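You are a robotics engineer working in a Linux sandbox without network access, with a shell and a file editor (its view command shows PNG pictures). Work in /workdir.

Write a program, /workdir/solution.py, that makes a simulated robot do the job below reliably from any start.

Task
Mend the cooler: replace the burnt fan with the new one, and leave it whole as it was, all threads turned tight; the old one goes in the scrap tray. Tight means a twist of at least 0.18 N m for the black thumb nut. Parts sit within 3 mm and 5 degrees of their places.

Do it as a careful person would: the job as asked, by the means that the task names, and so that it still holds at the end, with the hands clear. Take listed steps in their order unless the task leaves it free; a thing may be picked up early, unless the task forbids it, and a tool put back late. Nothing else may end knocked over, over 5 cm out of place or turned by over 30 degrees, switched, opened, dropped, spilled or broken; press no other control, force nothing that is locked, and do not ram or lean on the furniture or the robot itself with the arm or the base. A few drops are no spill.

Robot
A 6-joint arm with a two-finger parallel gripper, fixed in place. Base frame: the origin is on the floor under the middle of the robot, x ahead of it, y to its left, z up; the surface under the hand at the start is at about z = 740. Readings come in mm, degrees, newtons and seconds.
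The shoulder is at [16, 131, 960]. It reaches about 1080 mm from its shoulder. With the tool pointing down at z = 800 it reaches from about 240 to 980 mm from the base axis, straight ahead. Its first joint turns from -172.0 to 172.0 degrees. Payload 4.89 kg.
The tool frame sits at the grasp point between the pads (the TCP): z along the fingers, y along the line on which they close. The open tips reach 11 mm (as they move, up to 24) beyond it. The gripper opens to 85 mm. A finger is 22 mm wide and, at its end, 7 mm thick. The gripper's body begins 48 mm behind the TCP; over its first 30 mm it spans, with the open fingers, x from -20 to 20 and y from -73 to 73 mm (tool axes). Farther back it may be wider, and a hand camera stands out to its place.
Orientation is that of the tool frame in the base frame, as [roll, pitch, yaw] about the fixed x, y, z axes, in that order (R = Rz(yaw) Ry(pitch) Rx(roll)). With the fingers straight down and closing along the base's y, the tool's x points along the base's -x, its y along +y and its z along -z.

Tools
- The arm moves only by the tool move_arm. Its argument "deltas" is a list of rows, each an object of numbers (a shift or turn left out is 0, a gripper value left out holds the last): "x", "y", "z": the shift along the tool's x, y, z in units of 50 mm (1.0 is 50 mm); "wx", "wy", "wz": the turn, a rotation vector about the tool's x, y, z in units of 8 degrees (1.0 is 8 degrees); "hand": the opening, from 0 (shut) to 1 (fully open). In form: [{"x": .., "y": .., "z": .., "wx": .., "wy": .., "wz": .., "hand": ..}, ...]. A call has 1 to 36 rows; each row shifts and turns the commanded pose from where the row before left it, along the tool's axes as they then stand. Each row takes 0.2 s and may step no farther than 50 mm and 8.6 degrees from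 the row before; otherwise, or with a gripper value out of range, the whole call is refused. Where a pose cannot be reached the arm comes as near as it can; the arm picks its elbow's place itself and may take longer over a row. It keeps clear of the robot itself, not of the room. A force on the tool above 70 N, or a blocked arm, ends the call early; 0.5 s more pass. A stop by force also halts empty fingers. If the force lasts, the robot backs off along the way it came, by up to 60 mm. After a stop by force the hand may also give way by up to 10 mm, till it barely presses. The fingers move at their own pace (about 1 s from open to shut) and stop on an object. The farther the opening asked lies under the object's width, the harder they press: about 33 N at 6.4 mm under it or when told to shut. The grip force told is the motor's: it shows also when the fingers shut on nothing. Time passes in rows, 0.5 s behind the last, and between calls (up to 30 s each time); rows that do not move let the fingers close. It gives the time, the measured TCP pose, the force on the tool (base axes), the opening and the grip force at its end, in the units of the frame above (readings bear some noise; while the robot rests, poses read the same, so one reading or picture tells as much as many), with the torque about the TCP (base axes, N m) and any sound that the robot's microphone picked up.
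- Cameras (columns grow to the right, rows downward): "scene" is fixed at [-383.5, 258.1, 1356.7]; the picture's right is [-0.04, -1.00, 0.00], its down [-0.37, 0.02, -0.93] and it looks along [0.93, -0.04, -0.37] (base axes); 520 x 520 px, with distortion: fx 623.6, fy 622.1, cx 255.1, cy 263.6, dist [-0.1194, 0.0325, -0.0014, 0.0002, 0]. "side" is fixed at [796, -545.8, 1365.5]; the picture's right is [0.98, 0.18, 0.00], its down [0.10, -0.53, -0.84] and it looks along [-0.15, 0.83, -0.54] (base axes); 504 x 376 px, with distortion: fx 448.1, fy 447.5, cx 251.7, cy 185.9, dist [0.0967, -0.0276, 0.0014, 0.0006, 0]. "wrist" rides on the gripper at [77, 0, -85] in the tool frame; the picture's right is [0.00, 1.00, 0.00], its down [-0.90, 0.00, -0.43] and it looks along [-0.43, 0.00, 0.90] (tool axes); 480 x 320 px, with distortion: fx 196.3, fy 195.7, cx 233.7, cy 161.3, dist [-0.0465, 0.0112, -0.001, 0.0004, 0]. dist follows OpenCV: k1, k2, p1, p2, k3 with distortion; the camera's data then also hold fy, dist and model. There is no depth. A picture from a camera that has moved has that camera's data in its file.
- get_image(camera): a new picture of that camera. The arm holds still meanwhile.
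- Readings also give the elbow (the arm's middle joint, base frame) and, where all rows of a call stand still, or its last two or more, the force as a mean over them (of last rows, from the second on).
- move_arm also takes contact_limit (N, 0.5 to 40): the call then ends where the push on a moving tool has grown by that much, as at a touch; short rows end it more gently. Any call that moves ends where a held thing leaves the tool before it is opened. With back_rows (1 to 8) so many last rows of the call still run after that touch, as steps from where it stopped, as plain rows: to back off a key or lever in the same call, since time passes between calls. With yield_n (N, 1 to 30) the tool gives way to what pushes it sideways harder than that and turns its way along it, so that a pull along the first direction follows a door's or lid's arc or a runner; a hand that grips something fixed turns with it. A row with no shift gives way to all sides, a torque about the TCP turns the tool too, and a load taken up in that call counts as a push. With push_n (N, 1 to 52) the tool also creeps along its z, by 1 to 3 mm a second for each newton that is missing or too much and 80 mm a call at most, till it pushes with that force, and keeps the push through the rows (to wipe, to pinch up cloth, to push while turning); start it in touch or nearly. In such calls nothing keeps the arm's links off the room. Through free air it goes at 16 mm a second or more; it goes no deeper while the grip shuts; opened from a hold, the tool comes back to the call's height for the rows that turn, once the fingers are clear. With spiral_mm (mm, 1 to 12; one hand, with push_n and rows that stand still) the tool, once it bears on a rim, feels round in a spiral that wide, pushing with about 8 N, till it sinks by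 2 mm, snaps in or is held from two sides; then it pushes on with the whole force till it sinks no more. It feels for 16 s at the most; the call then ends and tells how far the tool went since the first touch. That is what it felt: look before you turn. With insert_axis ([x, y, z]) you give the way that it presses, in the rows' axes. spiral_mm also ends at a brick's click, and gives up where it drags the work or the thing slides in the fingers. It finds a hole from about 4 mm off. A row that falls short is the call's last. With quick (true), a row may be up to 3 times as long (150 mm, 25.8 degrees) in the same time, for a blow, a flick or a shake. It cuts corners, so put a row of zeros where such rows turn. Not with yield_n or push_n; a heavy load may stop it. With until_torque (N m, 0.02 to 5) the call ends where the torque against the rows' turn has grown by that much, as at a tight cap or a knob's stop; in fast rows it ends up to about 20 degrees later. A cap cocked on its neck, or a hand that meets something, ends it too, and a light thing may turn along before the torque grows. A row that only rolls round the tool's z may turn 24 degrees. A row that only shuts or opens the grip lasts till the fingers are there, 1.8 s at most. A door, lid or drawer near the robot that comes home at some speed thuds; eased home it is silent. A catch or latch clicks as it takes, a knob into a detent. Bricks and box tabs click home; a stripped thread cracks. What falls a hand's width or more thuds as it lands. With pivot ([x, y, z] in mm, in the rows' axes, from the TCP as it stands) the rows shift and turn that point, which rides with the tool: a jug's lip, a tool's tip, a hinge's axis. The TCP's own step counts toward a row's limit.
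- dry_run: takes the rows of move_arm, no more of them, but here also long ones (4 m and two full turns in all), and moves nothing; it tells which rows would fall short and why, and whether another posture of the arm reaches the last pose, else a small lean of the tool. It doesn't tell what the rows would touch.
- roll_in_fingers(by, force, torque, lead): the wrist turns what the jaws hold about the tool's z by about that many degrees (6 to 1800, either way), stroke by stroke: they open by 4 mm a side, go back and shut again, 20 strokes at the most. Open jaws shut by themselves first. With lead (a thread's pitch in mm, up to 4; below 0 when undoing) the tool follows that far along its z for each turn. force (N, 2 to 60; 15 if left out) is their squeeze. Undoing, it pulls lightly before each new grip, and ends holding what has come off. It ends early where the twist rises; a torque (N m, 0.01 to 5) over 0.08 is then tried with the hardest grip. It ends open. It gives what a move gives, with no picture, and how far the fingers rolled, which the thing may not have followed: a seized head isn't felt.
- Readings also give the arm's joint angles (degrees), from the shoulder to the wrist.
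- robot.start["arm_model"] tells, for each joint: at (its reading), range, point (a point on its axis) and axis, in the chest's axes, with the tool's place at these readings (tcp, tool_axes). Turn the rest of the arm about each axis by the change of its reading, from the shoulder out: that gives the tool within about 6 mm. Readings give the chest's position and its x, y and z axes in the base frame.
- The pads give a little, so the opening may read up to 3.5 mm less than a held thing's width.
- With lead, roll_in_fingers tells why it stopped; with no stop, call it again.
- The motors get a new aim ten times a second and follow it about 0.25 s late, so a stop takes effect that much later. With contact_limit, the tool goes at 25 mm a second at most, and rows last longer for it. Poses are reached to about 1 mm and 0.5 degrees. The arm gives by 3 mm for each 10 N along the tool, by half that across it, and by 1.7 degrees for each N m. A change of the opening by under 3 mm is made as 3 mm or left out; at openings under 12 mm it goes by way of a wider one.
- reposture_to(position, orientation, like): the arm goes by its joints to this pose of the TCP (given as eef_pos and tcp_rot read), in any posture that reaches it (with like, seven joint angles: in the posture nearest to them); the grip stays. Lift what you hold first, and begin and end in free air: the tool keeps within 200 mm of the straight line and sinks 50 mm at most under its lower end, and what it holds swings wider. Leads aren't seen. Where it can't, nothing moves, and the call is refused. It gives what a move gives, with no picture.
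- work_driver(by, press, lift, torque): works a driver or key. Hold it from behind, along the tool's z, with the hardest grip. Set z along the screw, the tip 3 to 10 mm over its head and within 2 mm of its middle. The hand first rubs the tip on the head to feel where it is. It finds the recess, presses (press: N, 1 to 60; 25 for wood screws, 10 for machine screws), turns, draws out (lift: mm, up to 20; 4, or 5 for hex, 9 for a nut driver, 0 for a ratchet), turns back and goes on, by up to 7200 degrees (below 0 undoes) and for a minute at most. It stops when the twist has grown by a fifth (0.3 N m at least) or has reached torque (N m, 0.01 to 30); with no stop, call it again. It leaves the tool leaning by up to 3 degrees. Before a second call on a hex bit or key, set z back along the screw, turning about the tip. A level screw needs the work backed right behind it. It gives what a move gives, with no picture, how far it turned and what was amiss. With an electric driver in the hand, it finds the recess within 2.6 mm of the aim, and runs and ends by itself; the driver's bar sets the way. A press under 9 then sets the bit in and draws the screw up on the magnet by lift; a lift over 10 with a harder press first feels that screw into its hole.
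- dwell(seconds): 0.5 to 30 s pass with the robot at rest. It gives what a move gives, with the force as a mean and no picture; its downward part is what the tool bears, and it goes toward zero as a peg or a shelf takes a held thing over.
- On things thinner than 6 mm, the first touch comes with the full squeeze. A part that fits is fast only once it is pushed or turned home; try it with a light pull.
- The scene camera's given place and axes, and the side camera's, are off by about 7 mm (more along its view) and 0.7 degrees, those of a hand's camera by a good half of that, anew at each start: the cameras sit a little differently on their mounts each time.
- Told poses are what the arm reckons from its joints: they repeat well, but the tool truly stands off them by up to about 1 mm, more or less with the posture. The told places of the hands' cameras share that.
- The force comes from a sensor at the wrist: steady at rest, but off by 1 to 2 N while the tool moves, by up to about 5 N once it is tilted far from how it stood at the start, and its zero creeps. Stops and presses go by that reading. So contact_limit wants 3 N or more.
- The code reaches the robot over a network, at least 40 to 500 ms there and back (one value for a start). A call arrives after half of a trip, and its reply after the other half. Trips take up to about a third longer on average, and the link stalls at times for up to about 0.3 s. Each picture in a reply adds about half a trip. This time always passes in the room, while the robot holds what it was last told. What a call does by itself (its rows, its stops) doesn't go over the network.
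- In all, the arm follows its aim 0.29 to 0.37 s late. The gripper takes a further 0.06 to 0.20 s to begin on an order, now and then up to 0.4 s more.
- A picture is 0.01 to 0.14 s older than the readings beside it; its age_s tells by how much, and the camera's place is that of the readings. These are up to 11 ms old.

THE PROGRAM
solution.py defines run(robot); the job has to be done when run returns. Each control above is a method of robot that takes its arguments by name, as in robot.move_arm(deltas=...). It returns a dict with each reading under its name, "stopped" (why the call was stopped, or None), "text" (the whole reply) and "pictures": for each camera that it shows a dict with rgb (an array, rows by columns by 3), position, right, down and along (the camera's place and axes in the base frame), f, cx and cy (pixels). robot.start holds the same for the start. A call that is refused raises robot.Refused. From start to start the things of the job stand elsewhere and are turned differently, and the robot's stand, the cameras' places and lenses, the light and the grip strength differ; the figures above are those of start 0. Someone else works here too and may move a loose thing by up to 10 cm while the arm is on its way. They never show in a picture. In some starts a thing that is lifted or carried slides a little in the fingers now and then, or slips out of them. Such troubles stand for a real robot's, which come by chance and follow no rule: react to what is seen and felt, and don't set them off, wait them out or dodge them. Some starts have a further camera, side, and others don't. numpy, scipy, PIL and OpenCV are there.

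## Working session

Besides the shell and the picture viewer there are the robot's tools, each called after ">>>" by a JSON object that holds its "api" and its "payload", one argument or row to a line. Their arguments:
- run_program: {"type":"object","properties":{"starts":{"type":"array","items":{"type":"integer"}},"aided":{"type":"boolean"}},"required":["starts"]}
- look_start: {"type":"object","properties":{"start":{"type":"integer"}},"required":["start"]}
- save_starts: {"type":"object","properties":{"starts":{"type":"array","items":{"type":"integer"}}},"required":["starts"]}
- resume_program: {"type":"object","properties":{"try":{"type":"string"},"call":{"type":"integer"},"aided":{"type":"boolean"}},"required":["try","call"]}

Start 0 reads:
t: 0.0
eef_pos: [487.7, 283.2, 1099.6]
tcp_rot: [180.0, 0.1, 180.0]
contact_force: [0.0, 0.0, 0.0]
wrist_torque: [0.0, 0.0, 0.0]
gripper_width: 85.2
finger_force: 0.0
joint angles: [18.4, 0.7, 0.0, 95.6, 96.4, 90.0, 18.4]
elbow: [62.9, 7.9, 1385.1]
chest position: [-0.2, 0.2, 960.1]
chest axes: [[1.0, 0.0, 0.0], [0.0, 1.0, 0.0], [0.0, 0.0, 1.0]]
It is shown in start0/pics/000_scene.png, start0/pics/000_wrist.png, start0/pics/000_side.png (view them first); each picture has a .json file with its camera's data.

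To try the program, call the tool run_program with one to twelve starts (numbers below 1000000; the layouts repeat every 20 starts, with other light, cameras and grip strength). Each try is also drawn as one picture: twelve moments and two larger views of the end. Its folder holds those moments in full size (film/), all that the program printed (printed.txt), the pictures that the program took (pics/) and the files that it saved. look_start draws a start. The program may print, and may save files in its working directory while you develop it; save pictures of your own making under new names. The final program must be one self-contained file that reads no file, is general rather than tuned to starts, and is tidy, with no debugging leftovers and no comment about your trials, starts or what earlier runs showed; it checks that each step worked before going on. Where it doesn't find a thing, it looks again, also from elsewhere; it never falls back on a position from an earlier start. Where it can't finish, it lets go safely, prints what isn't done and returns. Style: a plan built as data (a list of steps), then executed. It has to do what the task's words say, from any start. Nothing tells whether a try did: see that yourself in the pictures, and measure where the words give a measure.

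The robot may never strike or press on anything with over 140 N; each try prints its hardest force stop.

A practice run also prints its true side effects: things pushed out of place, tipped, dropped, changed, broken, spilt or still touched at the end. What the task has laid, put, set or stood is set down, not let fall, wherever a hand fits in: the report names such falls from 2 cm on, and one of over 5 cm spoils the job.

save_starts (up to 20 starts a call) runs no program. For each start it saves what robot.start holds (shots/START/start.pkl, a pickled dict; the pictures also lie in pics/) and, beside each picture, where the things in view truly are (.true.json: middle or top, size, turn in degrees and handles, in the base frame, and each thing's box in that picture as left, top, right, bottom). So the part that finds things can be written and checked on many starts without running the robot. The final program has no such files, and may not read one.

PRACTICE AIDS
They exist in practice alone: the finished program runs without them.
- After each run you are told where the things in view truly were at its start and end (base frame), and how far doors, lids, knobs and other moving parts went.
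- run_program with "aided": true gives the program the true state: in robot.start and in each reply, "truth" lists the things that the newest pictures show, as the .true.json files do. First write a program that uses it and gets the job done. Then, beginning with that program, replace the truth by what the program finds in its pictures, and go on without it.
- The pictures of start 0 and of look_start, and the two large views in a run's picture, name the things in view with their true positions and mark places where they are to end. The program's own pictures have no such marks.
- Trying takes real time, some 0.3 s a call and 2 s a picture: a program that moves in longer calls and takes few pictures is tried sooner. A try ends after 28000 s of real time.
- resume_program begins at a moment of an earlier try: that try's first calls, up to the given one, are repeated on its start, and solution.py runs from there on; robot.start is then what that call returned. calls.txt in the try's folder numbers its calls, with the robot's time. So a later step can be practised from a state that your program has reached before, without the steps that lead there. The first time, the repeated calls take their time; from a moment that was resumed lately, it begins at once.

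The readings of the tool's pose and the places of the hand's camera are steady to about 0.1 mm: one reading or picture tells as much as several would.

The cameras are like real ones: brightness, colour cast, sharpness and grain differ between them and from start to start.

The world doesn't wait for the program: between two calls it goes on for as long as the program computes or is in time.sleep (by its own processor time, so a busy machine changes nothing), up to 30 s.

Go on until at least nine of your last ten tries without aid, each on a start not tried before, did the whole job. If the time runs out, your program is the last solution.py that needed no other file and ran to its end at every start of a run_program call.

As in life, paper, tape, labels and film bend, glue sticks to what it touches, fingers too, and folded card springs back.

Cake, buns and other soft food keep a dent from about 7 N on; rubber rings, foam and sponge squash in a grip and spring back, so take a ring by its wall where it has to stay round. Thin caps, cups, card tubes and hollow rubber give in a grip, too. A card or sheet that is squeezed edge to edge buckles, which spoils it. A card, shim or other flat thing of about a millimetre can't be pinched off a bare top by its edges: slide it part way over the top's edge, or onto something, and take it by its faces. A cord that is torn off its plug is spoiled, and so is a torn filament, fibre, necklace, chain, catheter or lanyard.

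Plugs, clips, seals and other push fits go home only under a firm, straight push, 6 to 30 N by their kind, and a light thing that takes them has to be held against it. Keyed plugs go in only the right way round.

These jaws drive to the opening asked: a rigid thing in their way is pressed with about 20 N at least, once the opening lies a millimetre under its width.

```bash
cd /workdir; ls -laR . | head -50; cat start0/pics/*.json; nproc; free -g; python3 -c "import cv2, scipy, numpy; print(cv2.__version__, scipy.__version__, numpy.__version__)"; python3 --version
```

```text
.:
total 16
drwxr-xr-x  4 agent agent 4096 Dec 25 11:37 .
drwxr-xr-x 22 root  root  4096 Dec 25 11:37 ..
drwxr-xr-x  2 agent agent 4096 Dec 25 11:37 pics
drwxr-xr-x  3 agent agent 4096 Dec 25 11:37 start0

./pics:
total 8
drwxr-xr-x 2 agent agent 4096 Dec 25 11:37 .
drwxr-xr-x 4 agent agent 4096 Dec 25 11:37 ..

./start0:
total 12
drwxr-xr-x 3 agent agent 4096 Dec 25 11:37 .
drwxr-xr-x 4 agent agent 4096 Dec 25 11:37 ..
drwxr-xr-x 2 agent agent 4096 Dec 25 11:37 pics

./start0/pics:
total 972
drwxr-xr-x 2 agent agent   4096 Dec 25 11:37 .
drwxr-xr-x 3 agent agent   4096 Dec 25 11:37 ..
-rw-r--r-- 1 agent agent    276 Jan  1  1970 000_scene.json
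-rw-r--r-- 1 agent agent 420802 Jan  1  1970 000_scene.png
-rw-r--r-- 1 agent agent    273 Jan  1  1970 000_side.json
-rw-r--r-- 1 agent agent 330987 Jan  1  1970 000_side.png
-rw-r--r-- 1 agent agent    273 Jan  1  1970 000_wrist.json
-rw-r--r-- 1 agent agent 217420 Jan  1  1970 000_wrist.png
{"position": [-383.5, 258.1, 1356.7], "right": [-0.0412, -0.9992, 0.0], "down": [-0.3667, 0.0151, -0.9302], "along": [0.9294, -0.0383, -0.367], "f": 623.6, "cx": 255.1, "cy": 263.6, "fy": 622.1, "dist": [-0.1194, 0.0325, -0.0014, 0.0002, 0], "model": "radial", "age_s": 0.107}{"position": [796.0, -545.8, 1365.5], "right": [0.9839, 0.1787, 0.0], "down": [0.0957, -0.5268, -0.8446], "along": [-0.1509, 0.831, -0.5354], "f": 448.1, "cx": 251.7, "cy": 185.9, "fy": 447.5, "dist": [0.0967, -0.0276, 0.0014, 0.0006, 0], "model": "radial", "age_s": 0.113}{"position": [411.8, 283.4, 1183.6], "right": [0.0016, 1.0, -0.0015], "down": [0.9021, -0.0008, 0.4313], "along": [0.4313, -0.0021, -0.9021], "f": 196.3, "cx": 233.7, "cy": 161.3, "fy": 195.7, "dist": [-0.0465, 0.0112, -0.001, 0.0004, 0], "model": "radial", "age_s": 0.112}2
               total        used        free      shared  buff/cache   available
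Mem:               3           0           3           0           0           3
Swap:              0           0           0
4.12.0 1.16.1 2.3.5
Python 3.13.15
```

View /workdir/start0/pics/000_scene.png

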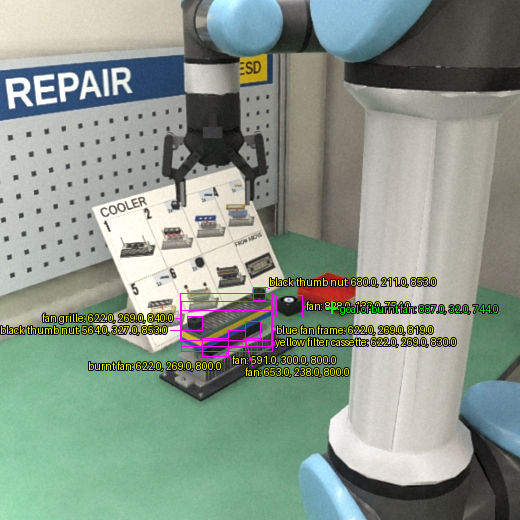

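View /workdir/start0/pics/000_wrist.png

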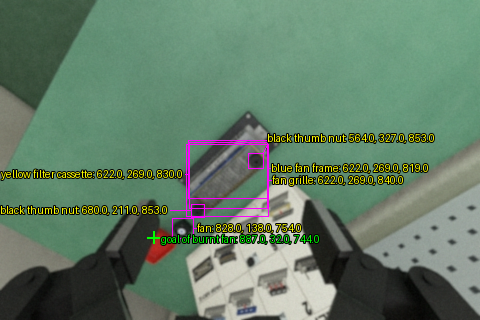

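View /workdir/start0/pics/000_side.png

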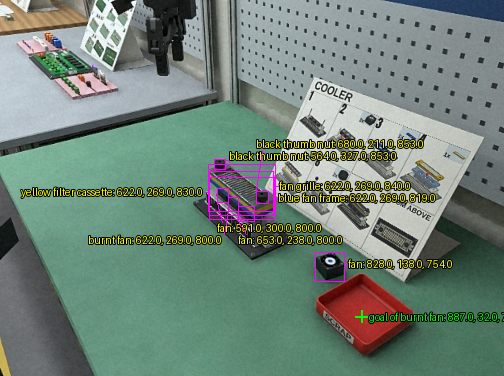

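>>> {"api": "save_starts", "payload": {
  "starts": [0,1,2,3,4,5,6,7,8,9,10,11,12,13,14,15,16,17,18,19]
}}

```text
shots/0: start.pkl, pics/000_scene.true.json, pics/000_wrist.true.json, pics/000_side.true.json
shots/1: start.pkl, pics/000_scene.true.json, pics/000_wrist.true.json, pics/000_side.true.json
shots/2: start.pkl, pics/000_scene.true.json, pics/000_wrist.true.json, pics/000_side.true.json
shots/3: start.pkl, pics/000_scene.true.json, pics/000_wrist.true.json, pics/000_side.true.json
shots/4: start.pkl, pics/000_scene.true.json, pics/000_wrist.true.json, pics/000_side.true.json
shots/5: start.pkl, pics/000_scene.true.json, pics/000_wrist.true.json, pics/000_side.true.json
shots/6: start.pkl, pics/000_scene.true.json, pics/000_wrist.true.json, pics/000_side.true.json
shots/7: start.pkl, pics/000_scene.true.json, pics/000_wrist.true.json, pics/000_side.true.json
shots/8: start.pkl, pics/000_scene.true.json, pics/000_wrist.true.json, pics/000_side.true.json
shots/9: start.pkl, pics/000_scene.true.json, pics/000_wrist.true.json, pics/000_side.true.json
shots/10: start.pkl, pics/000_scene.true.json, pics/000_wrist.true.json, pics/000_side.true.json
shots/11: start.pkl, pics/000_scene.true.json, pics/000_wrist.true.json, pics/000_side.true.json
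shots/12: start.pkl, pics/000_scene.true.json, pics/000_wrist.true.json, pics/000_side.true.json
shots/13: start.pkl, pics/000_scene.true.json, pics/000_wrist.true.json, pics/000_side.true.json
shots/14: start.pkl, pics/000_scene.true.json, pics/000_wrist.true.json, pics/000_side.true.json
shots/15: start.pkl, pics/000_scene.true.json, pics/000_wrist.true.json, pics/000_side.true.json
shots/16: start.pkl, pics/000_scene.true.json, pics/000_wrist.true.json, pics/000_side.true.json
shots/17: start.pkl, pics/000_scene.true.json, pics/000_wrist.true.json, pics/000_side.true.json
shots/18: start.pkl, pics/000_scene.true.json, pics/000_wrist.true.json, pics/000_side.true.json
shots/19: start.pkl, pics/000_scene.true.json, pics/000_wrist.true.json, pics/000_side.true.json
```

```bash
cd /workdir; ls shots/0 shots/0/pics; for c in scene wrist side; do cat shots/0/pics/000_$c.true.json; echo; done; python3 -c "
import pickle
d=pickle.load(open('shots/0/start.pkl','rb'))
for k,v in d.items():
    if k!='pictures': print(k,':',v)
for k,v in d['pictures'].items():
    print(k,{a:(b if a!='rgb' else b.shape) for a,b in v.items()})
"
```

```text
shots/0:
pics
start.pkl

shots/0/pics:
000_scene.json
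000_scene.png
000_scene.true.json
000_side.json
000_side.png
000_side.true.json
000_wrist.json
000_wrist.png
000_wrist.true.json
{"time_s": 0.0, "things": [{"name": "fan", "centre": [591.0, 300.0, 800.0], "size": [40.0, 40.0, 28.0], "yaw": -45.0, "tilt": 0, "foot_top_z": [786.0, 814.0], "box": [202, 338, 228, 356]}, {"name": "fan", "centre": [828.0, 138.0, 754.0], "size": [40.0, 40.0, 28.0], "yaw": 33.0, "tilt": 0, "foot_top_z": [740.0, 768.0], "box": [276, 295, 302, 317]}, {"name": "fan", "centre": [653.0, 238.0, 800.0], "size": [40.0, 40.0, 28.0], "yaw": -45.0, "tilt": 0, "foot_top_z": [786.0, 814.0], "box": [245, 321, 260, 338]}, {"name": "blue fan frame", "centre": [622.0, 269.0, 819.0], "size": [184.0, 52.0, 10.0], "yaw": -45.0, "tilt": 0, "foot_top_z": [814.0, 824.0], "box": [181, 310, 272, 351]}, {"name": "yellow filter cassette", "centre": [622.0, 269.0, 830.0], "size": [184.0, 48.0, 12.0], "yaw": -45.0, "tilt": 0, "foot_top_z": [824.0, 836.0], "box": [181, 301, 271, 346]}, {"name": "fan grille", "centre": [622.0, 269.0, 840.0], "size": [184.0, 52.0, 9.0], "yaw": -45.0, "tilt": 0, "foot_top_z": [836.0, 845.0], "box": [180, 293, 272, 340]}, {"name": "black thumb nut", "centre": [564.0, 327.0, 853.0], "size": [26.0, 26.0, 17.0], "yaw": -45.0, "tilt": 0, "foot_top_z": [845.0, 862.0], "box": [187, 316, 202, 330]}, {"name": "black thumb nut", "centre": [680.0, 211.0, 853.0], "size": [26.0, 26.0, 17.0], "yaw": -45.0, "tilt": 0, "foot_top_z": [845.0, 862.0], "box": [253, 287, 265, 300]}, {"name": "burnt fan", "centre": [622.0, 269.0, 800.0], "size": [40.0, 40.0, 28.0], "yaw": -45.0, "tilt": 0, "foot_top_z": [786.0, 814.0], "box": [228, 330, 245, 347]}, {"name": "scrap tray", "top": [887.0, 32.0, 744.0], "size": [114.0, 114.0], "yaw": -45.0}]}
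{"time_s": 0.0, "things": [{"name": "fan", "centre": [591.0, 300.0, 800.0], "size": [40.0, 40.0, 28.0], "yaw": -45.0, "tilt": 0, "foot_top_z": [786.0, 814.0]}, {"name": "fan", "centre": [828.0, 138.0, 754.0], "size": [40.0, 40.0, 28.0], "yaw": 33.0, "tilt": 0, "foot_top_z": [740.0, 768.0], "box": [172, 218, 193, 238]}, {"name": "fan", "centre": [653.0, 238.0, 800.0], "size": [40.0, 40.0, 28.0], "yaw": -45.0, "tilt": 0, "foot_top_z": [786.0, 814.0]}, {"name": "blue fan frame", "centre": [622.0, 269.0, 819.0], "size": [184.0, 52.0, 10.0], "yaw": -45.0, "tilt": 0, "foot_top_z": [814.0, 824.0], "box": [188, 140, 267, 198]}, {"name": "yellow filter cassette", "centre": [622.0, 269.0, 830.0], "size": [184.0, 48.0, 12.0], "yaw": -45.0, "tilt": 0, "foot_top_z": [824.0, 836.0], "box": [189, 142, 267, 208]}, {"name": "fan grille", "centre": [622.0, 269.0, 840.0], "size": [184.0, 52.0, 9.0], "yaw": -45.0, "tilt": 0, "foot_top_z": [836.0, 845.0], "box": [186, 144, 268, 216]}, {"name": "black thumb nut", "centre": [564.0, 327.0, 853.0], "size": [26.0, 26.0, 17.0], "yaw": -45.0, "tilt": 0, "foot_top_z": [845.0, 862.0], "box": [248, 153, 263, 168]}, {"name": "black thumb nut", "centre": [680.0, 211.0, 853.0], "size": [26.0, 26.0, 17.0], "yaw": -45.0, "tilt": 0, "foot_top_z": [845.0, 862.0], "box": [191, 204, 204, 217]}, {"name": "burnt fan", "centre": [622.0, 269.0, 800.0], "size": [40.0, 40.0, 28.0], "yaw": -45.0, "tilt": 0, "foot_top_z": [786.0, 814.0]}, {"name": "scrap tray", "top": [887.0, 32.0, 744.0], "size": [114.0, 114.0], "yaw": -45.0}]}
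{"time_s": 0.0, "things": [{"name": "fan", "centre": [591.0, 300.0, 800.0], "size": [40.0, 40.0, 28.0], "yaw": -45.0, "tilt": 0, "foot_top_z": [786.0, 814.0], "box": [217, 188, 228, 202]}, {"name": "fan", "centre": [828.0, 138.0, 754.0], "size": [40.0, 40.0, 28.0], "yaw": 33.0, "tilt": 0, "foot_top_z": [740.0, 768.0], "box": [315, 252, 344, 281]}, {"name": "fan", "centre": [653.0, 238.0, 800.0], "size": [40.0, 40.0, 28.0], "yaw": -45.0, "tilt": 0, "foot_top_z": [786.0, 814.0], "box": [238, 206, 254, 221]}, {"name": "blue fan frame", "centre": [622.0, 269.0, 819.0], "size": [184.0, 52.0, 10.0], "yaw": -45.0, "tilt": 0, "foot_top_z": [814.0, 824.0], "box": [209, 177, 274, 219]}, {"name": "yellow filter cassette", "centre": [622.0, 269.0, 830.0], "size": [184.0, 48.0, 12.0], "yaw": -45.0, "tilt": 0, "foot_top_z": [824.0, 836.0], "box": [209, 171, 273, 215]}, {"name": "fan grille", "centre": [622.0, 269.0, 840.0], "size": [184.0, 52.0, 9.0], "yaw": -45.0, "tilt": 0, "foot_top_z": [836.0, 845.0], "box": [208, 164, 275, 211]}, {"name": "black thumb nut", "centre": [564.0, 327.0, 853.0], "size": [26.0, 26.0, 17.0], "yaw": -45.0, "tilt": 0, "foot_top_z": [845.0, 862.0], "box": [214, 159, 225, 169]}, {"name": "black thumb nut", "centre": [680.0, 211.0, 853.0], "size": [26.0, 26.0, 17.0], "yaw": -45.0, "tilt": 0, "foot_top_z": [845.0, 862.0], "box": [256, 191, 268, 203]}, {"name": "burnt fan", "centre": [622.0, 269.0, 800.0], "size": [40.0, 40.0, 28.0], "yaw": -45.0, "tilt": 0, "foot_top_z": [786.0, 814.0], "box": [228, 197, 238, 211]}, {"name": "scrap tray", "top": [887.0, 32.0, 744.0], "size": [114.0, 114.0], "yaw": -45.0}]}
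stopped : None
text : t: 0.0
eef_pos: [487.7, 283.2, 1099.6]
tcp_rot: [180.0, 0.1, 180.0]
contact_force: [0.0, 0.0, 0.0]
wrist_torque: [0.0, 0.0, 0.0]
gripper_width: 85.2
finger_force: 0.0
joint angles: [18.4, 0.7, 0.0, 95.6, 96.4, 90.0, 18.4]
elbow: [62.9, 7.9, 1385.1]
chest position: [-0.2, 0.2, 960.1]
chest axes: [[1.0, 0.0, 0.0], [0.0, 1.0, 0.0], [0.0, 0.0, 1.0]]
t : 0.0
eef_pos : [487.7, 283.2, 1099.6]
tcp_rot : [180.0, 0.1, 180.0]
contact_force : [0.0, 0.0, 0.0]
wrist_torque : [0.0, 0.0, 0.0]
gripper_width : 85.2
finger_force : 0.0
joint angles : [18.4, 0.7, 0.0, 95.6, 96.4, 90.0, 18.4]
elbow : [62.9, 7.9, 1385.1]
chest position : [-0.2, 0.2, 960.1]
chest axes : [[1.0, 0.0, 0.0], [0.0, 1.0, 0.0], [0.0, 0.0, 1.0]]
arm_model : {'at': [18.38, 0.72, 0.0, 95.64, 96.41, 90.03, 18.4], 'range': [[-170.0, 170.0], [-95.0, 112.0], [0.0, 0.0], [2.0, 164.0], [-66.0, 273.0], [-170.0, 170.0], [-175.0, 175.0]], 'point': [[60.0, 0.0, 0.0], [16.5, 131.0, 0.0], [16.5, 131.0, 0.0], [62.9, 8.3, 425.0], [432.6, 131.2, 381.5], [392.6, 251.7, 381.5], [487.6, 283.2, 281.6]], 'axis': [[0.0, 0.0, 1.0], [-0.3153, 0.949, 0.0], [0.0, 0.0, 0.0], [-0.3153, 0.949, 0.0], [0.3153, -0.949, 0.0], [-0.949, -0.3153, -0.0009], [0.001, -0.0002, -1.0]], 'slides': [False, False, False, False, False, False, False], 'tcp': [487.7, 283.2, 139.6], 'tool_axes': [[-1.0, 0.0004, -0.001], [0.0004, 1.0, -0.0002], [0.001, -0.0002, -1.0]]}
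scene {'position': array([-383.5,  258.1, 1356.7]), 'right': array([-0.0412, -0.9992,  0.    ]), 'down': array([-0.3667,  0.0151, -0.9302]), 'along': array([ 0.9294, -0.0383, -0.367 ]), 'f': 623.6, 'cx': 255.1, 'cy': 263.6, 'fy': 622.1, 'dist': array([-0.1194,  0.0325, -0.0014,  0.0002,  0.    ]), 'model': 'radial', 'age_s': 0.107, 'rgb': (520, 520, 3)}
wrist {'position': array([ 411.8,  283.4, 1183.6]), 'right': array([ 0.0016,  1.    , -0.0015]), 'down': array([ 9.021e-01, -8.000e-04,  4.313e-01]), 'along': array([ 0.4313, -0.0021, -0.9021]), 'f': 196.3, 'cx': 233.7, 'cy': 161.3, 'fy': 195.7, 'dist': array([-0.0465,  0.0112, -0.001 ,  0.0004,  0.    ]), 'model': 'radial', 'age_s': 0.112, 'rgb': (320, 480, 3)}
side {'position': array([ 796. , -545.8, 1365.5]), 'right': array([0.9839, 0.1787, 0.    ]), 'down': array([ 0.0957, -0.5268, -0.8446]), 'along': array([-0.1509,  0.831 , -0.5354]), 'f': 448.1, 'cx': 251.7, 'cy': 185.9, 'fy': 447.5, 'dist': array([ 0.0967, -0.0276,  0.0014,  0.0006,  0.    ]), 'model': 'radial', 'age_s': 0.113, 'rgb': (376, 504, 3)}
```

```bash
cd /workdir; python3 -c "
import pickle,json
for s in range(20):
    d=pickle.load(open(f'shots/{s}/start.pkl','rb'))
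    print('---',s,d['eef_pos'],d['tcp_rot'],d['joint angles'],d['chest position'],list(d['pictures']), d['pictures']['scene']['position'])
    T={}
    for c in d['pictures']:
        for t in json.load(open(f'shots/{s}/pics/000_{c}.true.json'))['things']:
            T[(t['name'],tuple(t.get('centre',t.get('top'))))]=(t['size'],t['yaw'])
    for k,v in T.items(): print('   ',k,v)
"
```

```text
--- 0 [487.7, 283.2, 1099.6] [180.0, 0.1, 180.0] [18.4, 0.7, 0.0, 95.6, 96.4, 90.0, 18.4] [-0.2, 0.2, 960.1] ['scene', 'wrist', 'side'] [-383.5  258.1 1356.7]
    ('fan', (591.0, 300.0, 800.0)) ([40.0, 40.0, 28.0], -45.0)
    ('fan', (828.0, 138.0, 754.0)) ([40.0, 40.0, 28.0], 33.0)
    ('fan', (653.0, 238.0, 800.0)) ([40.0, 40.0, 28.0], -45.0)
    ('blue fan frame', (622.0, 269.0, 819.0)) ([184.0, 52.0, 10.0], -45.0)
    ('yellow filter cassette', (622.0, 269.0, 830.0)) ([184.0, 48.0, 12.0], -45.0)
    ('fan grille', (622.0, 269.0, 840.0)) ([184.0, 52.0, 9.0], -45.0)
    ('black thumb nut', (564.0, 327.0, 853.0)) ([26.0, 26.0, 17.0], -45.0)
    ('black thumb nut', (680.0, 211.0, 853.0)) ([26.0, 26.0, 17.0], -45.0)
    ('burnt fan', (622.0, 269.0, 800.0)) ([40.0, 40.0, 28.0], -45.0)
    ('scrap tray', (887.0, 32.0, 744.0)) ([114.0, 114.0], -45.0)
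--- 1 [381.6, -255.0, 1122.9] [179.9, 0.0, -180.0] [-57.5, -14.2, 0.0, 105.2, 91.0, 90.0, -57.5] [0.1, -0.0, 960.0] ['scene', 'wrist', 'side'] [ 366.2 -262.1 1741. ]
    ('fan', (630.0, -106.0, 800.0)) ([40.0, 40.0, 28.0], -90.0)
    ('fan', (644.0, -332.0, 754.0)) ([40.0, 40.0, 28.0], -99.0)
    ('fan', (630.0, -194.0, 800.0)) ([40.0, 40.0, 28.0], -90.0)
    ('blue fan frame', (630.0, -150.0, 819.0)) ([184.0, 52.0, 10.0], -90.0)
    ('yellow filter cassette', (630.0, -150.0, 830.0)) ([184.0, 48.0, 12.0], -90.0)
    ('fan grille', (630.0, -150.0, 840.0)) ([184.0, 52.0, 9.0], -90.0)
    ('black thumb nut', (630.0, -68.0, 853.0)) ([26.0, 26.0, 17.0], -90.0)
    ('black thumb nut', (630.0, -232.0, 853.0)) ([26.0, 26.0, 17.0], -90.0)
    ('burnt fan', (630.0, -150.0, 800.0)) ([40.0, 40.0, 28.0], -90.0)
    ('scrap tray', (702.0, -451.0, 744.0)) ([114.0, 114.0], 106.0)
--- 2 [322.0, -298.2, 1032.0] [-179.8, 0.0, -179.8] [-68.4, -14.5, 0.0, 119.0, 104.6, 90.0, -68.6] [0.1, 0.0, 960.2] ['scene', 'wrist', 'side'] [-215.5  836.5 1505.5]
    ('fan', (580.0, -256.0, 800.0)) ([40.0, 40.0, 28.0], -90.0)
    ('fan', (699.0, -542.0, 754.0)) ([40.0, 40.0, 28.0], 65.0)
    ('fan', (580.0, -344.0, 800.0)) ([40.0, 40.0, 28.0], -90.0)
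    ('blue fan frame', (580.0, -300.0, 819.0)) ([184.0, 52.0, 10.0], -90.0)
    ('yellow filter cassette', (580.0, -300.0, 830.0)) ([184.0, 48.0, 12.0], -90.0)
    ('fan grille', (580.0, -300.0, 840.0)) ([184.0, 52.0, 9.0], -90.0)
    ('black thumb nut', (580.0, -218.0, 853.0)) ([26.0, 26.0, 17.0], -90.0)
    ('black thumb nut', (580.0, -382.0, 853.0)) ([26.0, 26.0, 17.0], -90.0)
    ('burnt fan', (580.0, -300.0, 800.0)) ([40.0, 40.0, 28.0], -90.0)
    ('scrap tray', (600.0, -655.0, 744.0)) ([114.0, 114.0], -90.0)
--- 3 [456.5, -447.3, 1064.9] [180.0, 0.0, -179.9] [-61.4, 13.1, 0.0, 86.8, 99.8, 90.0, -61.5] [0.2, 0.1, 959.9] ['scene', 'wrist', 'side'] [ 169.  -977.  1141.6]
    ('fan', (680.0, -256.0, 800.0)) ([40.0, 40.0, 28.0], -90.0)
    ('fan', (514.0, -345.0, 754.0)) ([40.0, 40.0, 28.0], -131.0)
    ('fan', (680.0, -344.0, 800.0)) ([40.0, 40.0, 28.0], -90.0)
    ('blue fan frame', (680.0, -300.0, 819.0)) ([184.0, 52.0, 10.0], -90.0)
    ('yellow filter cassette', (680.0, -300.0, 830.0)) ([184.0, 48.0, 12.0], -90.0)
    ('fan grille', (680.0, -300.0, 840.0)) ([184.0, 52.0, 9.0], -90.0)
    ('black thumb nut', (680.0, -218.0, 853.0)) ([26.0, 26.0, 17.0], -90.0)
    ('black thumb nut', (680.0, -382.0, 853.0)) ([26.0, 26.0, 17.0], -90.0)
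    ('burnt fan', (680.0, -300.0, 800.0)) ([40.0, 40.0, 28.0], -90.0)
    ('scrap tray', (741.0, -543.0, 744.0)) ([114.0, 114.0], -178.0)
    ('scrap tray', (741.0, -543.0, 755.0)) ([120.0, 120.0, 30.0], -178.0)
--- 4 [635.9, 8.2, 1115.0] [-180.0, 0.0, 180.0] [-12.6, 9.3, 0.0, 83.9, 93.3, 90.0, -12.6] [0.1, -0.0, 960.2] ['scene', 'wrist', 'side'] [ 115.3 -831.  1089.4]
    ('fan', (730.0, -206.0, 800.0)) ([40.0, 40.0, 28.0], -90.0)
    ('fan', (639.0, -323.0, 754.0)) ([40.0, 40.0, 28.0], 135.0)
    ('fan', (730.0, -294.0, 800.0)) ([40.0, 40.0, 28.0], -90.0)
    ('blue fan frame', (730.0, -250.0, 819.0)) ([184.0, 52.0, 10.0], -90.0)
    ('yellow filter cassette', (730.0, -250.0, 830.0)) ([184.0, 48.0, 12.0], -90.0)
    ('fan grille', (730.0, -250.0, 840.0)) ([184.0, 52.0, 9.0], -90.0)
    ('black thumb nut', (730.0, -168.0, 853.0)) ([26.0, 26.0, 17.0], -90.0)
    ('black thumb nut', (730.0, -332.0, 853.0)) ([26.0, 26.0, 17.0], -90.0)
    ('burnt fan', (730.0, -250.0, 800.0)) ([40.0, 40.0, 28.0], -90.0)
    ('scrap tray', (784.0, -483.0, 744.0)) ([114.0, 114.0], -82.0)
--- 5 [568.0, -255.0, 1062.8] [180.0, -0.1, -179.9] [-40.3, 9.2, 0.0, 91.8, 100.9, 90.0, -40.3] [-0.1, -0.0, 959.8] ['scene', 'wrist', 'side'] [ 306.5   70.2 1738.7]
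    ('fan', (591.0, 300.0, 800.0)) ([40.0, 40.0, 28.0], -45.0)
    ('fan', (856.0, 163.0, 754.0)) ([40.0, 40.0, 28.0], 23.0)
    ('fan', (653.0, 238.0, 800.0)) ([40.0, 40.0, 28.0], -45.0)
    ('blue fan frame', (622.0, 269.0, 819.0)) ([184.0, 52.0, 10.0], -45.0)
    ('yellow filter cassette', (622.0, 269.0, 830.0)) ([184.0, 48.0, 12.0], -45.0)
    ('fan grille', (622.0, 269.0, 840.0)) ([184.0, 52.0, 9.0], -45.0)
    ('black thumb nut', (564.0, 327.0, 853.0)) ([26.0, 26.0, 17.0], -45.0)
    ('black thumb nut', (680.0, 211.0, 853.0)) ([26.0, 26.0, 17.0], -45.0)
    ('burnt fan', (622.0, 269.0, 800.0)) ([40.0, 40.0, 28.0], -45.0)
    ('scrap tray', (887.0, 32.0, 744.0)) ([114.0, 114.0], -45.0)
--- 6 [559.1, -34.4, 1131.2] [-180.0, -0.1, 180.0] [-19.5, -1.3, 0.0, 93.0, 91.6, 90.0, -19.5] [0.1, -0.1, 959.9] ['scene', 'wrist', 'side'] [ 103.4 -947.4 1075.3]
    ('fan', (780.0, -256.0, 800.0)) ([40.0, 40.0, 28.0], -90.0)
    ('fan', (866.0, -466.0, 754.0)) ([40.0, 40.0, 28.0], 158.0)
    ('fan', (780.0, -344.0, 800.0)) ([40.0, 40.0, 28.0], -90.0)
    ('blue fan frame', (780.0, -300.0, 819.0)) ([184.0, 52.0, 10.0], -90.0)
    ('yellow filter cassette', (780.0, -300.0, 830.0)) ([184.0, 48.0, 12.0], -90.0)
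    ('fan grille', (780.0, -300.0, 840.0)) ([184.0, 52.0, 9.0], -90.0)
    ('black thumb nut', (780.0, -218.0, 853.0)) ([26.0, 26.0, 17.0], -90.0)
    ('black thumb nut', (780.0, -382.0, 853.0)) ([26.0, 26.0, 17.0], -90.0)
    ('burnt fan', (780.0, -300.0, 800.0)) ([40.0, 40.0, 28.0], -90.0)
    ('scrap tray', (800.0, -655.0, 744.0)) ([114.0, 114.0], -90.0)
--- 7 [480.4, 72.3, 1132.6] [180.0, 0.0, 180.0] [-8.6, -11.8, 0.0, 102.0, 90.2, 90.0, -8.6] [-0.0, -0.1, 959.9] ['scene', 'wrist', 'side'] [ 175.2 -919.3 1150.2]
    ('fan', (780.0, -256.0, 800.0)) ([40.0, 40.0, 28.0], -90.0)
    ('fan', (655.0, -356.0, 754.0)) ([40.0, 40.0, 28.0], -51.0)
    ('fan', (780.0, -344.0, 800.0)) ([40.0, 40.0, 28.0], -90.0)
    ('blue fan frame', (780.0, -300.0, 819.0)) ([184.0, 52.0, 10.0], -90.0)
    ('yellow filter cassette', (780.0, -300.0, 830.0)) ([184.0, 48.0, 12.0], -90.0)
    ('fan grille', (780.0, -300.0, 840.0)) ([184.0, 52.0, 9.0], -90.0)
    ('black thumb nut', (780.0, -218.0, 853.0)) ([26.0, 26.0, 17.0], -90.0)
    ('black thumb nut', (780.0, -382.0, 853.0)) ([26.0, 26.0, 17.0], -90.0)
    ('burnt fan', (780.0, -300.0, 800.0)) ([40.0, 40.0, 28.0], -90.0)
    ('scrap tray', (765.0, -503.0, 744.0)) ([114.0, 114.0], -14.0)
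--- 8 [522.0, 143.4, 1122.2] [180.0, -0.1, 180.0] [1.2, -3.6, 0.0, 96.4, 92.8, 90.0, 1.1] [0.0, 0.0, 960.2] ['scene', 'wrist', 'side'] [-198.9  652.  1316.2]
    ('fan', (680.0, -256.0, 800.0)) ([40.0, 40.0, 28.0], -90.0)
    ('fan', (600.0, -528.0, 754.0)) ([40.0, 40.0, 28.0], 81.0)
    ('fan', (680.0, -344.0, 800.0)) ([40.0, 40.0, 28.0], -90.0)
    ('blue fan frame', (680.0, -300.0, 819.0)) ([184.0, 52.0, 10.0], -90.0)
    ('yellow filter cassette', (680.0, -300.0, 830.0)) ([184.0, 48.0, 12.0], -90.0)
    ('fan grille', (680.0, -300.0, 840.0)) ([184.0, 52.0, 9.0], -90.0)
    ('black thumb nut', (680.0, -218.0, 853.0)) ([26.0, 26.0, 17.0], -90.0)
    ('black thumb nut', (680.0, -382.0, 853.0)) ([26.0, 26.0, 17.0], -90.0)
    ('burnt fan', (680.0, -300.0, 800.0)) ([40.0, 40.0, 28.0], -90.0)
    ('scrap tray', (734.0, -592.0, 744.0)) ([114.0, 114.0], 166.0)
--- 9 [487.8, 229.2, 1058.4] [180.0, 0.0, -180.0] [12.2, -2.2, 0.0, 104.6, 102.5, 90.0, 12.2] [-0.1, -0.0, 960.1] ['scene', 'wrist', 'side'] [ -30.5  441.1 1092.8]
    ('fan', (680.0, -156.0, 800.0)) ([40.0, 40.0, 28.0], -90.0)
    ('fan', (754.0, -399.0, 754.0)) ([40.0, 40.0, 28.0], -169.0)
    ('fan', (680.0, -244.0, 800.0)) ([40.0, 40.0, 28.0], -90.0)
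    ('blue fan frame', (680.0, -200.0, 819.0)) ([184.0, 52.0, 10.0], -90.0)
    ('yellow filter cassette', (680.0, -200.0, 830.0)) ([184.0, 48.0, 12.0], -90.0)
    ('fan grille', (680.0, -200.0, 840.0)) ([184.0, 52.0, 9.0], -90.0)
    ('black thumb nut', (680.0, -118.0, 853.0)) ([26.0, 26.0, 17.0], -90.0)
    ('black thumb nut', (680.0, -282.0, 853.0)) ([26.0, 26.0, 17.0], -90.0)
    ('burnt fan', (680.0, -200.0, 800.0)) ([40.0, 40.0, 28.0], -90.0)
    ('scrap tray', (700.0, -555.0, 744.0)) ([114.0, 114.0], -90.0)
--- 10 [526.2, -154.4, 1030.4] [-180.0, 0.0, -180.0] [-34.2, -0.4, 0.0, 107.1, 106.7, 90.0, -34.2] [0.1, 0.1, 960.0] ['scene', 'wrist', 'side'] [ 134.6 -857.9 1271.6]
    ('fan', (630.0, -106.0, 800.0)) ([40.0, 40.0, 28.0], -90.0)
    ('fan', (746.0, -192.0, 754.0)) ([40.0, 40.0, 28.0], 38.0)
    ('fan', (630.0, -194.0, 800.0)) ([40.0, 40.0, 28.0], -90.0)
    ('blue fan frame', (630.0, -150.0, 819.0)) ([184.0, 52.0, 10.0], -90.0)
    ('yellow filter cassette', (630.0, -150.0, 830.0)) ([184.0, 48.0, 12.0], -90.0)
    ('fan grille', (630.0, -150.0, 840.0)) ([184.0, 52.0, 9.0], -90.0)
    ('black thumb nut', (630.0, -68.0, 853.0)) ([26.0, 26.0, 17.0], -90.0)
    ('black thumb nut', (630.0, -232.0, 853.0)) ([26.0, 26.0, 17.0], -90.0)
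    ('burnt fan', (630.0, -150.0, 800.0)) ([40.0, 40.0, 28.0], -90.0)
    ('scrap tray', (658.0, -457.0, 744.0)) ([114.0, 114.0], -107.0)
    ('leaflet', (895.0, -140.0, 873.0)) ([420.0, 193.0, 265.0], -90.0)
    ('scrap tray', (658.0, -457.0, 755.0)) ([120.0, 120.0, 30.0], -107.0)
--- 11 [347.7, 474.6, 1084.4] [180.0, 0.0, 180.0] [44.8, 6.8, 0.0, 91.3, 98.2, 90.0, 44.8] [0.0, 0.2, 960.0] ['scene', 'wrist', 'side'] [ 589.9 -666.8 1093.2]
    ('fan', (591.0, 300.0, 800.0)) ([40.0, 40.0, 28.0], -45.0)
    ('fan', (850.0, 137.0, 754.0)) ([40.0, 40.0, 28.0], -144.0)
    ('fan', (653.0, 238.0, 800.0)) ([40.0, 40.0, 28.0], -45.0)
    ('blue fan frame', (622.0, 269.0, 819.0)) ([184.0, 52.0, 10.0], -45.0)
    ('yellow filter cassette', (622.0, 269.0, 830.0)) ([184.0, 48.0, 12.0], -45.0)
    ('fan grille', (622.0, 269.0, 840.0)) ([184.0, 52.0, 9.0], -45.0)
    ('black thumb nut', (564.0, 327.0, 853.0)) ([26.0, 26.0, 17.0], -45.0)
    ('black thumb nut', (680.0, 211.0, 853.0)) ([26.0, 26.0, 17.0], -45.0)
    ('burnt fan', (622.0, 269.0, 800.0)) ([40.0, 40.0, 28.0], -45.0)
    ('scrap tray', (887.0, 32.0, 744.0)) ([114.0, 114.0], -45.0)
--- 12 [328.7, -498.6, 1056.9] [-179.9, 0.0, 180.0] [-75.4, 9.0, 0.0, 92.9, 102.0, 90.0, -75.4] [0.2, -0.1, 960.1] ['scene', 'wrist', 'side'] [  87.4  708.3 1122.9]
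    ('fan', (680.0, -156.0, 800.0)) ([40.0, 40.0, 28.0], -90.0)
    ('fan', (775.0, -230.0, 754.0)) ([40.0, 40.0, 28.0], 7.0)
    ('fan', (680.0, -244.0, 800.0)) ([40.0, 40.0, 28.0], -90.0)
    ('blue fan frame', (680.0, -200.0, 819.0)) ([184.0, 52.0, 10.0], -90.0)
    ('yellow filter cassette', (680.0, -200.0, 830.0)) ([184.0, 48.0, 12.0], -90.0)
    ('fan grille', (680.0, -200.0, 840.0)) ([184.0, 52.0, 9.0], -90.0)
    ('black thumb nut', (680.0, -118.0, 853.0)) ([26.0, 26.0, 17.0], -90.0)
    ('black thumb nut', (680.0, -282.0, 853.0)) ([26.0, 26.0, 17.0], -90.0)
    ('burnt fan', (680.0, -200.0, 800.0)) ([40.0, 40.0, 28.0], -90.0)
    ('scrap tray', (700.0, -555.0, 744.0)) ([114.0, 114.0], -90.0)
--- 13 [561.0, -7.8, 1053.9] [-180.0, -0.1, 180.0] [-16.4, 0.2, 0.0, 102.9, 103.0, 90.0, -16.4] [0.1, -0.1, 960.1] ['scene', 'wrist', 'side'] [ 205.7  366.6 1147.7]
    ('fan', (680.0, -156.0, 800.0)) ([40.0, 40.0, 28.0], -90.0)
    ('fan', (546.0, -246.0, 754.0)) ([40.0, 40.0, 28.0], -77.0)
    ('fan', (680.0, -244.0, 800.0)) ([40.0, 40.0, 28.0], -90.0)
    ('blue fan frame', (680.0, -200.0, 819.0)) ([184.0, 52.0, 10.0], -90.0)
    ('yellow filter cassette', (680.0, -200.0, 830.0)) ([184.0, 48.0, 12.0], -90.0)
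    ('fan grille', (680.0, -200.0, 840.0)) ([184.0, 52.0, 9.0], -90.0)
    ('black thumb nut', (680.0, -118.0, 853.0)) ([26.0, 26.0, 17.0], -90.0)
    ('black thumb nut', (680.0, -282.0, 853.0)) ([26.0, 26.0, 17.0], -90.0)
    ('burnt fan', (680.0, -200.0, 800.0)) ([40.0, 40.0, 28.0], -90.0)
    ('scrap tray', (700.0, -555.0, 744.0)) ([114.0, 114.0], -90.0)
--- 14 [433.3, -223.2, 1119.9] [-179.9, -0.1, -180.0] [-48.8, -10.5, 0.0, 102.9, 92.3, 90.2, -48.7] [-0.0, 0.1, 960.1] ['scene', 'wrist', 'side'] [  31.9  482.9 1182.6]
    ('fan', (680.0, -306.0, 800.0)) ([40.0, 40.0, 28.0], -90.0)
    ('fan', (782.0, -338.0, 754.0)) ([40.0, 40.0, 28.0], 69.0)
    ('fan', (680.0, -394.0, 800.0)) ([40.0, 40.0, 28.0], -90.0)
    ('blue fan frame', (680.0, -350.0, 819.0)) ([184.0, 52.0, 10.0], -90.0)
    ('yellow filter cassette', (680.0, -350.0, 830.0)) ([184.0, 48.0, 12.0], -90.0)
    ('fan grille', (680.0, -350.0, 840.0)) ([184.0, 52.0, 9.0], -90.0)
    ('black thumb nut', (680.0, -268.0, 853.0)) ([26.0, 26.0, 17.0], -90.0)
    ('black thumb nut', (680.0, -432.0, 853.0)) ([26.0, 26.0, 17.0], -90.0)
    ('burnt fan', (680.0, -350.0, 800.0)) ([40.0, 40.0, 28.0], -90.0)
    ('scrap tray', (700.0, -705.0, 744.0)) ([114.0, 114.0], -90.0)
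--- 15 [339.7, -314.1, 1057.5] [-179.9, 0.0, -179.8] [-66.9, -11.7, 0.0, 113.0, 101.3, 90.0, -67.0] [-0.1, -0.2, 960.1] ['scene', 'wrist', 'side'] [ -27.2  480.  1316.9]
    ('fan', (680.0, -256.0, 800.0)) ([40.0, 40.0, 28.0], -90.0)
    ('fan', (777.0, -486.0, 754.0)) ([40.0, 40.0, 28.0], 97.0)
    ('fan', (680.0, -344.0, 800.0)) ([40.0, 40.0, 28.0], -90.0)
    ('blue fan frame', (680.0, -300.0, 819.0)) ([184.0, 52.0, 10.0], -90.0)
    ('yellow filter cassette', (680.0, -300.0, 830.0)) ([184.0, 48.0, 12.0], -90.0)
    ('fan grille', (680.0, -300.0, 840.0)) ([184.0, 52.0, 9.0], -90.0)
    ('black thumb nut', (680.0, -218.0, 853.0)) ([26.0, 26.0, 17.0], -90.0)
    ('black thumb nut', (680.0, -382.0, 853.0)) ([26.0, 26.0, 17.0], -90.0)
    ('burnt fan', (680.0, -300.0, 800.0)) ([40.0, 40.0, 28.0], -90.0)
    ('scrap tray', (700.0, -655.0, 744.0)) ([114.0, 114.0], -90.0)
--- 16 [278.1, -486.7, 1132.5] [-180.0, 0.0, -180.0] [-80.4, 3.3, 0.0, 88.1, 91.4, 90.0, -80.4] [0.0, -0.2, 960.1] ['scene', 'wrist', 'side'] [  70.3  284.6 1242.1]
    ('fan', (630.0, -256.0, 800.0)) ([40.0, 40.0, 28.0], -90.0)
    ('fan', (597.0, -499.0, 754.0)) ([40.0, 40.0, 28.0], 116.0)
    ('fan', (630.0, -344.0, 800.0)) ([40.0, 40.0, 28.0], -90.0)
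    ('blue fan frame', (630.0, -300.0, 819.0)) ([184.0, 52.0, 10.0], -90.0)
    ('yellow filter cassette', (630.0, -300.0, 830.0)) ([184.0, 48.0, 12.0], -90.0)
    ('fan grille', (630.0, -300.0, 840.0)) ([184.0, 52.0, 9.0], -90.0)
    ('black thumb nut', (630.0, -218.0, 853.0)) ([26.0, 26.0, 17.0], -90.0)
    ('black thumb nut', (630.0, -382.0, 853.0)) ([26.0, 26.0, 17.0], -90.0)
    ('burnt fan', (630.0, -300.0, 800.0)) ([40.0, 40.0, 28.0], -90.0)
    ('scrap tray', (650.0, -655.0, 744.0)) ([114.0, 114.0], -90.0)
--- 17 [575.7, -128.0, 1083.3] [180.0, 0.0, -179.9] [-28.6, 3.6, 0.0, 95.1, 98.6, 90.0, -28.6] [0.1, -0.1, 959.9] ['scene', 'wrist', 'side'] [  85.9 -781.9 1188.3]
    ('fan', (680.0, -106.0, 800.0)) ([40.0, 40.0, 28.0], -90.0)
    ('fan', (632.0, -323.0, 754.0)) ([40.0, 40.0, 28.0], -144.0)
    ('fan', (680.0, -194.0, 800.0)) ([40.0, 40.0, 28.0], -90.0)
    ('blue fan frame', (680.0, -150.0, 819.0)) ([184.0, 52.0, 10.0], -90.0)
    ('yellow filter cassette', (680.0, -150.0, 830.0)) ([184.0, 48.0, 12.0], -90.0)
    ('fan grille', (680.0, -150.0, 840.0)) ([184.0, 52.0, 9.0], -90.0)
    ('black thumb nut', (680.0, -68.0, 853.0)) ([26.0, 26.0, 17.0], -90.0)
    ('black thumb nut', (680.0, -232.0, 853.0)) ([26.0, 26.0, 17.0], -90.0)
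    ('burnt fan', (680.0, -150.0, 800.0)) ([40.0, 40.0, 28.0], -90.0)
    ('scrap tray', (676.0, -457.0, 744.0)) ([114.0, 114.0], 172.0)
    ('leaflet', (905.0, -242.0, 873.0)) ([420.0, 193.0, 265.0], -97.0)
--- 18 [404.9, 293.7, 1122.9] [180.0, 0.0, 180.0] [23.2, -8.0, 0.0, 100.4, 92.4, 90.0, 23.2] [0.2, -0.2, 960.0] ['scene', 'wrist', 'side'] [-161.8  362.2 1105.2]
    ('fan', (591.0, 441.0, 800.0)) ([40.0, 40.0, 28.0], -45.0)
    ('fan', (693.0, 243.0, 754.0)) ([40.0, 40.0, 28.0], 149.0)
    ('fan', (653.0, 379.0, 800.0)) ([40.0, 40.0, 28.0], -45.0)
    ('blue fan frame', (622.0, 410.0, 819.0)) ([184.0, 52.0, 10.0], -45.0)
    ('yellow filter cassette', (622.0, 410.0, 830.0)) ([184.0, 48.0, 12.0], -45.0)
    ('fan grille', (622.0, 410.0, 840.0)) ([184.0, 52.0, 9.0], -45.0)
    ('black thumb nut', (564.0, 468.0, 853.0)) ([26.0, 26.0, 17.0], -45.0)
    ('black thumb nut', (680.0, 352.0, 853.0)) ([26.0, 26.0, 17.0], -45.0)
    ('burnt fan', (622.0, 410.0, 800.0)) ([40.0, 40.0, 28.0], -45.0)
    ('scrap tray', (887.0, 173.0, 744.0)) ([114.0, 114.0], -45.0)
--- 19 [221.4, -394.2, 1046.8] [-179.9, 0.0, -179.8] [-86.1, -10.5, 0.0, 113.7, 103.2, 90.0, -86.3] [-0.0, 0.0, 959.8] ['scene', 'wrist', 'side'] [ -37.   666.1 1432.8]
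    ('fan', (780.0, -156.0, 800.0)) ([40.0, 40.0, 28.0], -90.0)
    ('fan', (828.0, -436.0, 754.0)) ([40.0, 40.0, 28.0], 108.0)
    ('fan', (780.0, -244.0, 800.0)) ([40.0, 40.0, 28.0], -90.0)
    ('blue fan frame', (780.0, -200.0, 819.0)) ([184.0, 52.0, 10.0], -90.0)
    ('yellow filter cassette', (780.0, -200.0, 830.0)) ([184.0, 48.0, 12.0], -90.0)
    ('fan grille', (780.0, -200.0, 840.0)) ([184.0, 52.0, 9.0], -90.0)
    ('black thumb nut', (780.0, -118.0, 853.0)) ([26.0, 26.0, 17.0], -90.0)
    ('black thumb nut', (780.0, -282.0, 853.0)) ([26.0, 26.0, 17.0], -90.0)
    ('burnt fan', (780.0, -200.0, 800.0)) ([40.0, 40.0, 28.0], -90.0)
    ('scrap tray', (800.0, -555.0, 744.0)) ([114.0, 114.0], -90.0)
```

```bash
cd /workdir; mkdir -p v; python3 -c "
import cv2,numpy as np
for c in ['scene','wrist','side']:
    ims=[cv2.imread(f'shots/{s}/pics/000_{c}.png') for s in range(20)]
    print(c,[i.shape if i is not None else None for i in ims])
ims=[cv2.imread(f'shots/{s}/pics/000_scene.png') for s in range(20)]
ims=[cv2.resize(i,(400,400)) for i in ims]
cv2.imwrite('v/scenes.png',np.vstack([np.hstack(ims[i*5:i*5+5]) for i in range(4)]))
ims=[cv2.imread(f'shots/{s}/pics/000_wrist.png') for s in range(20)]
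ims=[cv2.resize(i,(480,320)) for i in ims]
cv2.imwrite('v/wrists.png',np.vstack([np.hstack(ims[i*4:i*4+4]) for i in range(5)]))
i=cv2.imread('shots/0/pics/000_side.png')
cv2.imwrite('v/side0.png',cv2.resize(i[70:370,180:490],None,fx=4,fy=4,interpolation=cv2.INTER_CUBIC))
i=cv2.imread('shots/0/pics/000_scene.png')
cv2.imwrite('v/scene0.png',cv2.resize(i[150:420,80:360],None,fx=4,fy=4,interpolation=cv2.INTER_CUBIC))
"
```

```text
scene [(520, 520, 3), (520, 520, 3), (520, 520, 3), (520, 520, 3), (520, 520, 3), (520, 520, 3), (520, 520, 3), (520, 520, 3), (520, 520, 3), (520, 520, 3), (520, 520, 3), (520, 520, 3), (520, 520, 3), (520, 520, 3), (520, 520, 3), (520, 520, 3), (520, 520, 3), (520, 520, 3), (520, 520, 3), (520, 520, 3)]
wrist [(320, 480, 3), (320, 480, 3), (320, 480, 3), (320, 480, 3), (320, 480, 3), (320, 480, 3), (320, 480, 3), (320, 480, 3), (320, 480, 3), (320, 480, 3), (320, 480, 3), (320, 480, 3), (320, 480, 3), (320, 480, 3), (320, 480, 3), (320, 480, 3), (320, 480, 3), (320, 480, 3), (320, 480, 3), (320, 480, 3)]
side [(376, 504, 3), (376, 504, 3), (376, 504, 3), (376, 504, 3), (376, 504, 3), (376, 504, 3), (376, 504, 3), (376, 504, 3), (376, 504, 3), (376, 504, 3), (376, 504, 3), (376, 504, 3), (376, 504, 3), (376, 504, 3), (376, 504, 3), (376, 504, 3), (376, 504, 3), (376, 504, 3), (376, 504, 3), (376, 504, 3)]
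```

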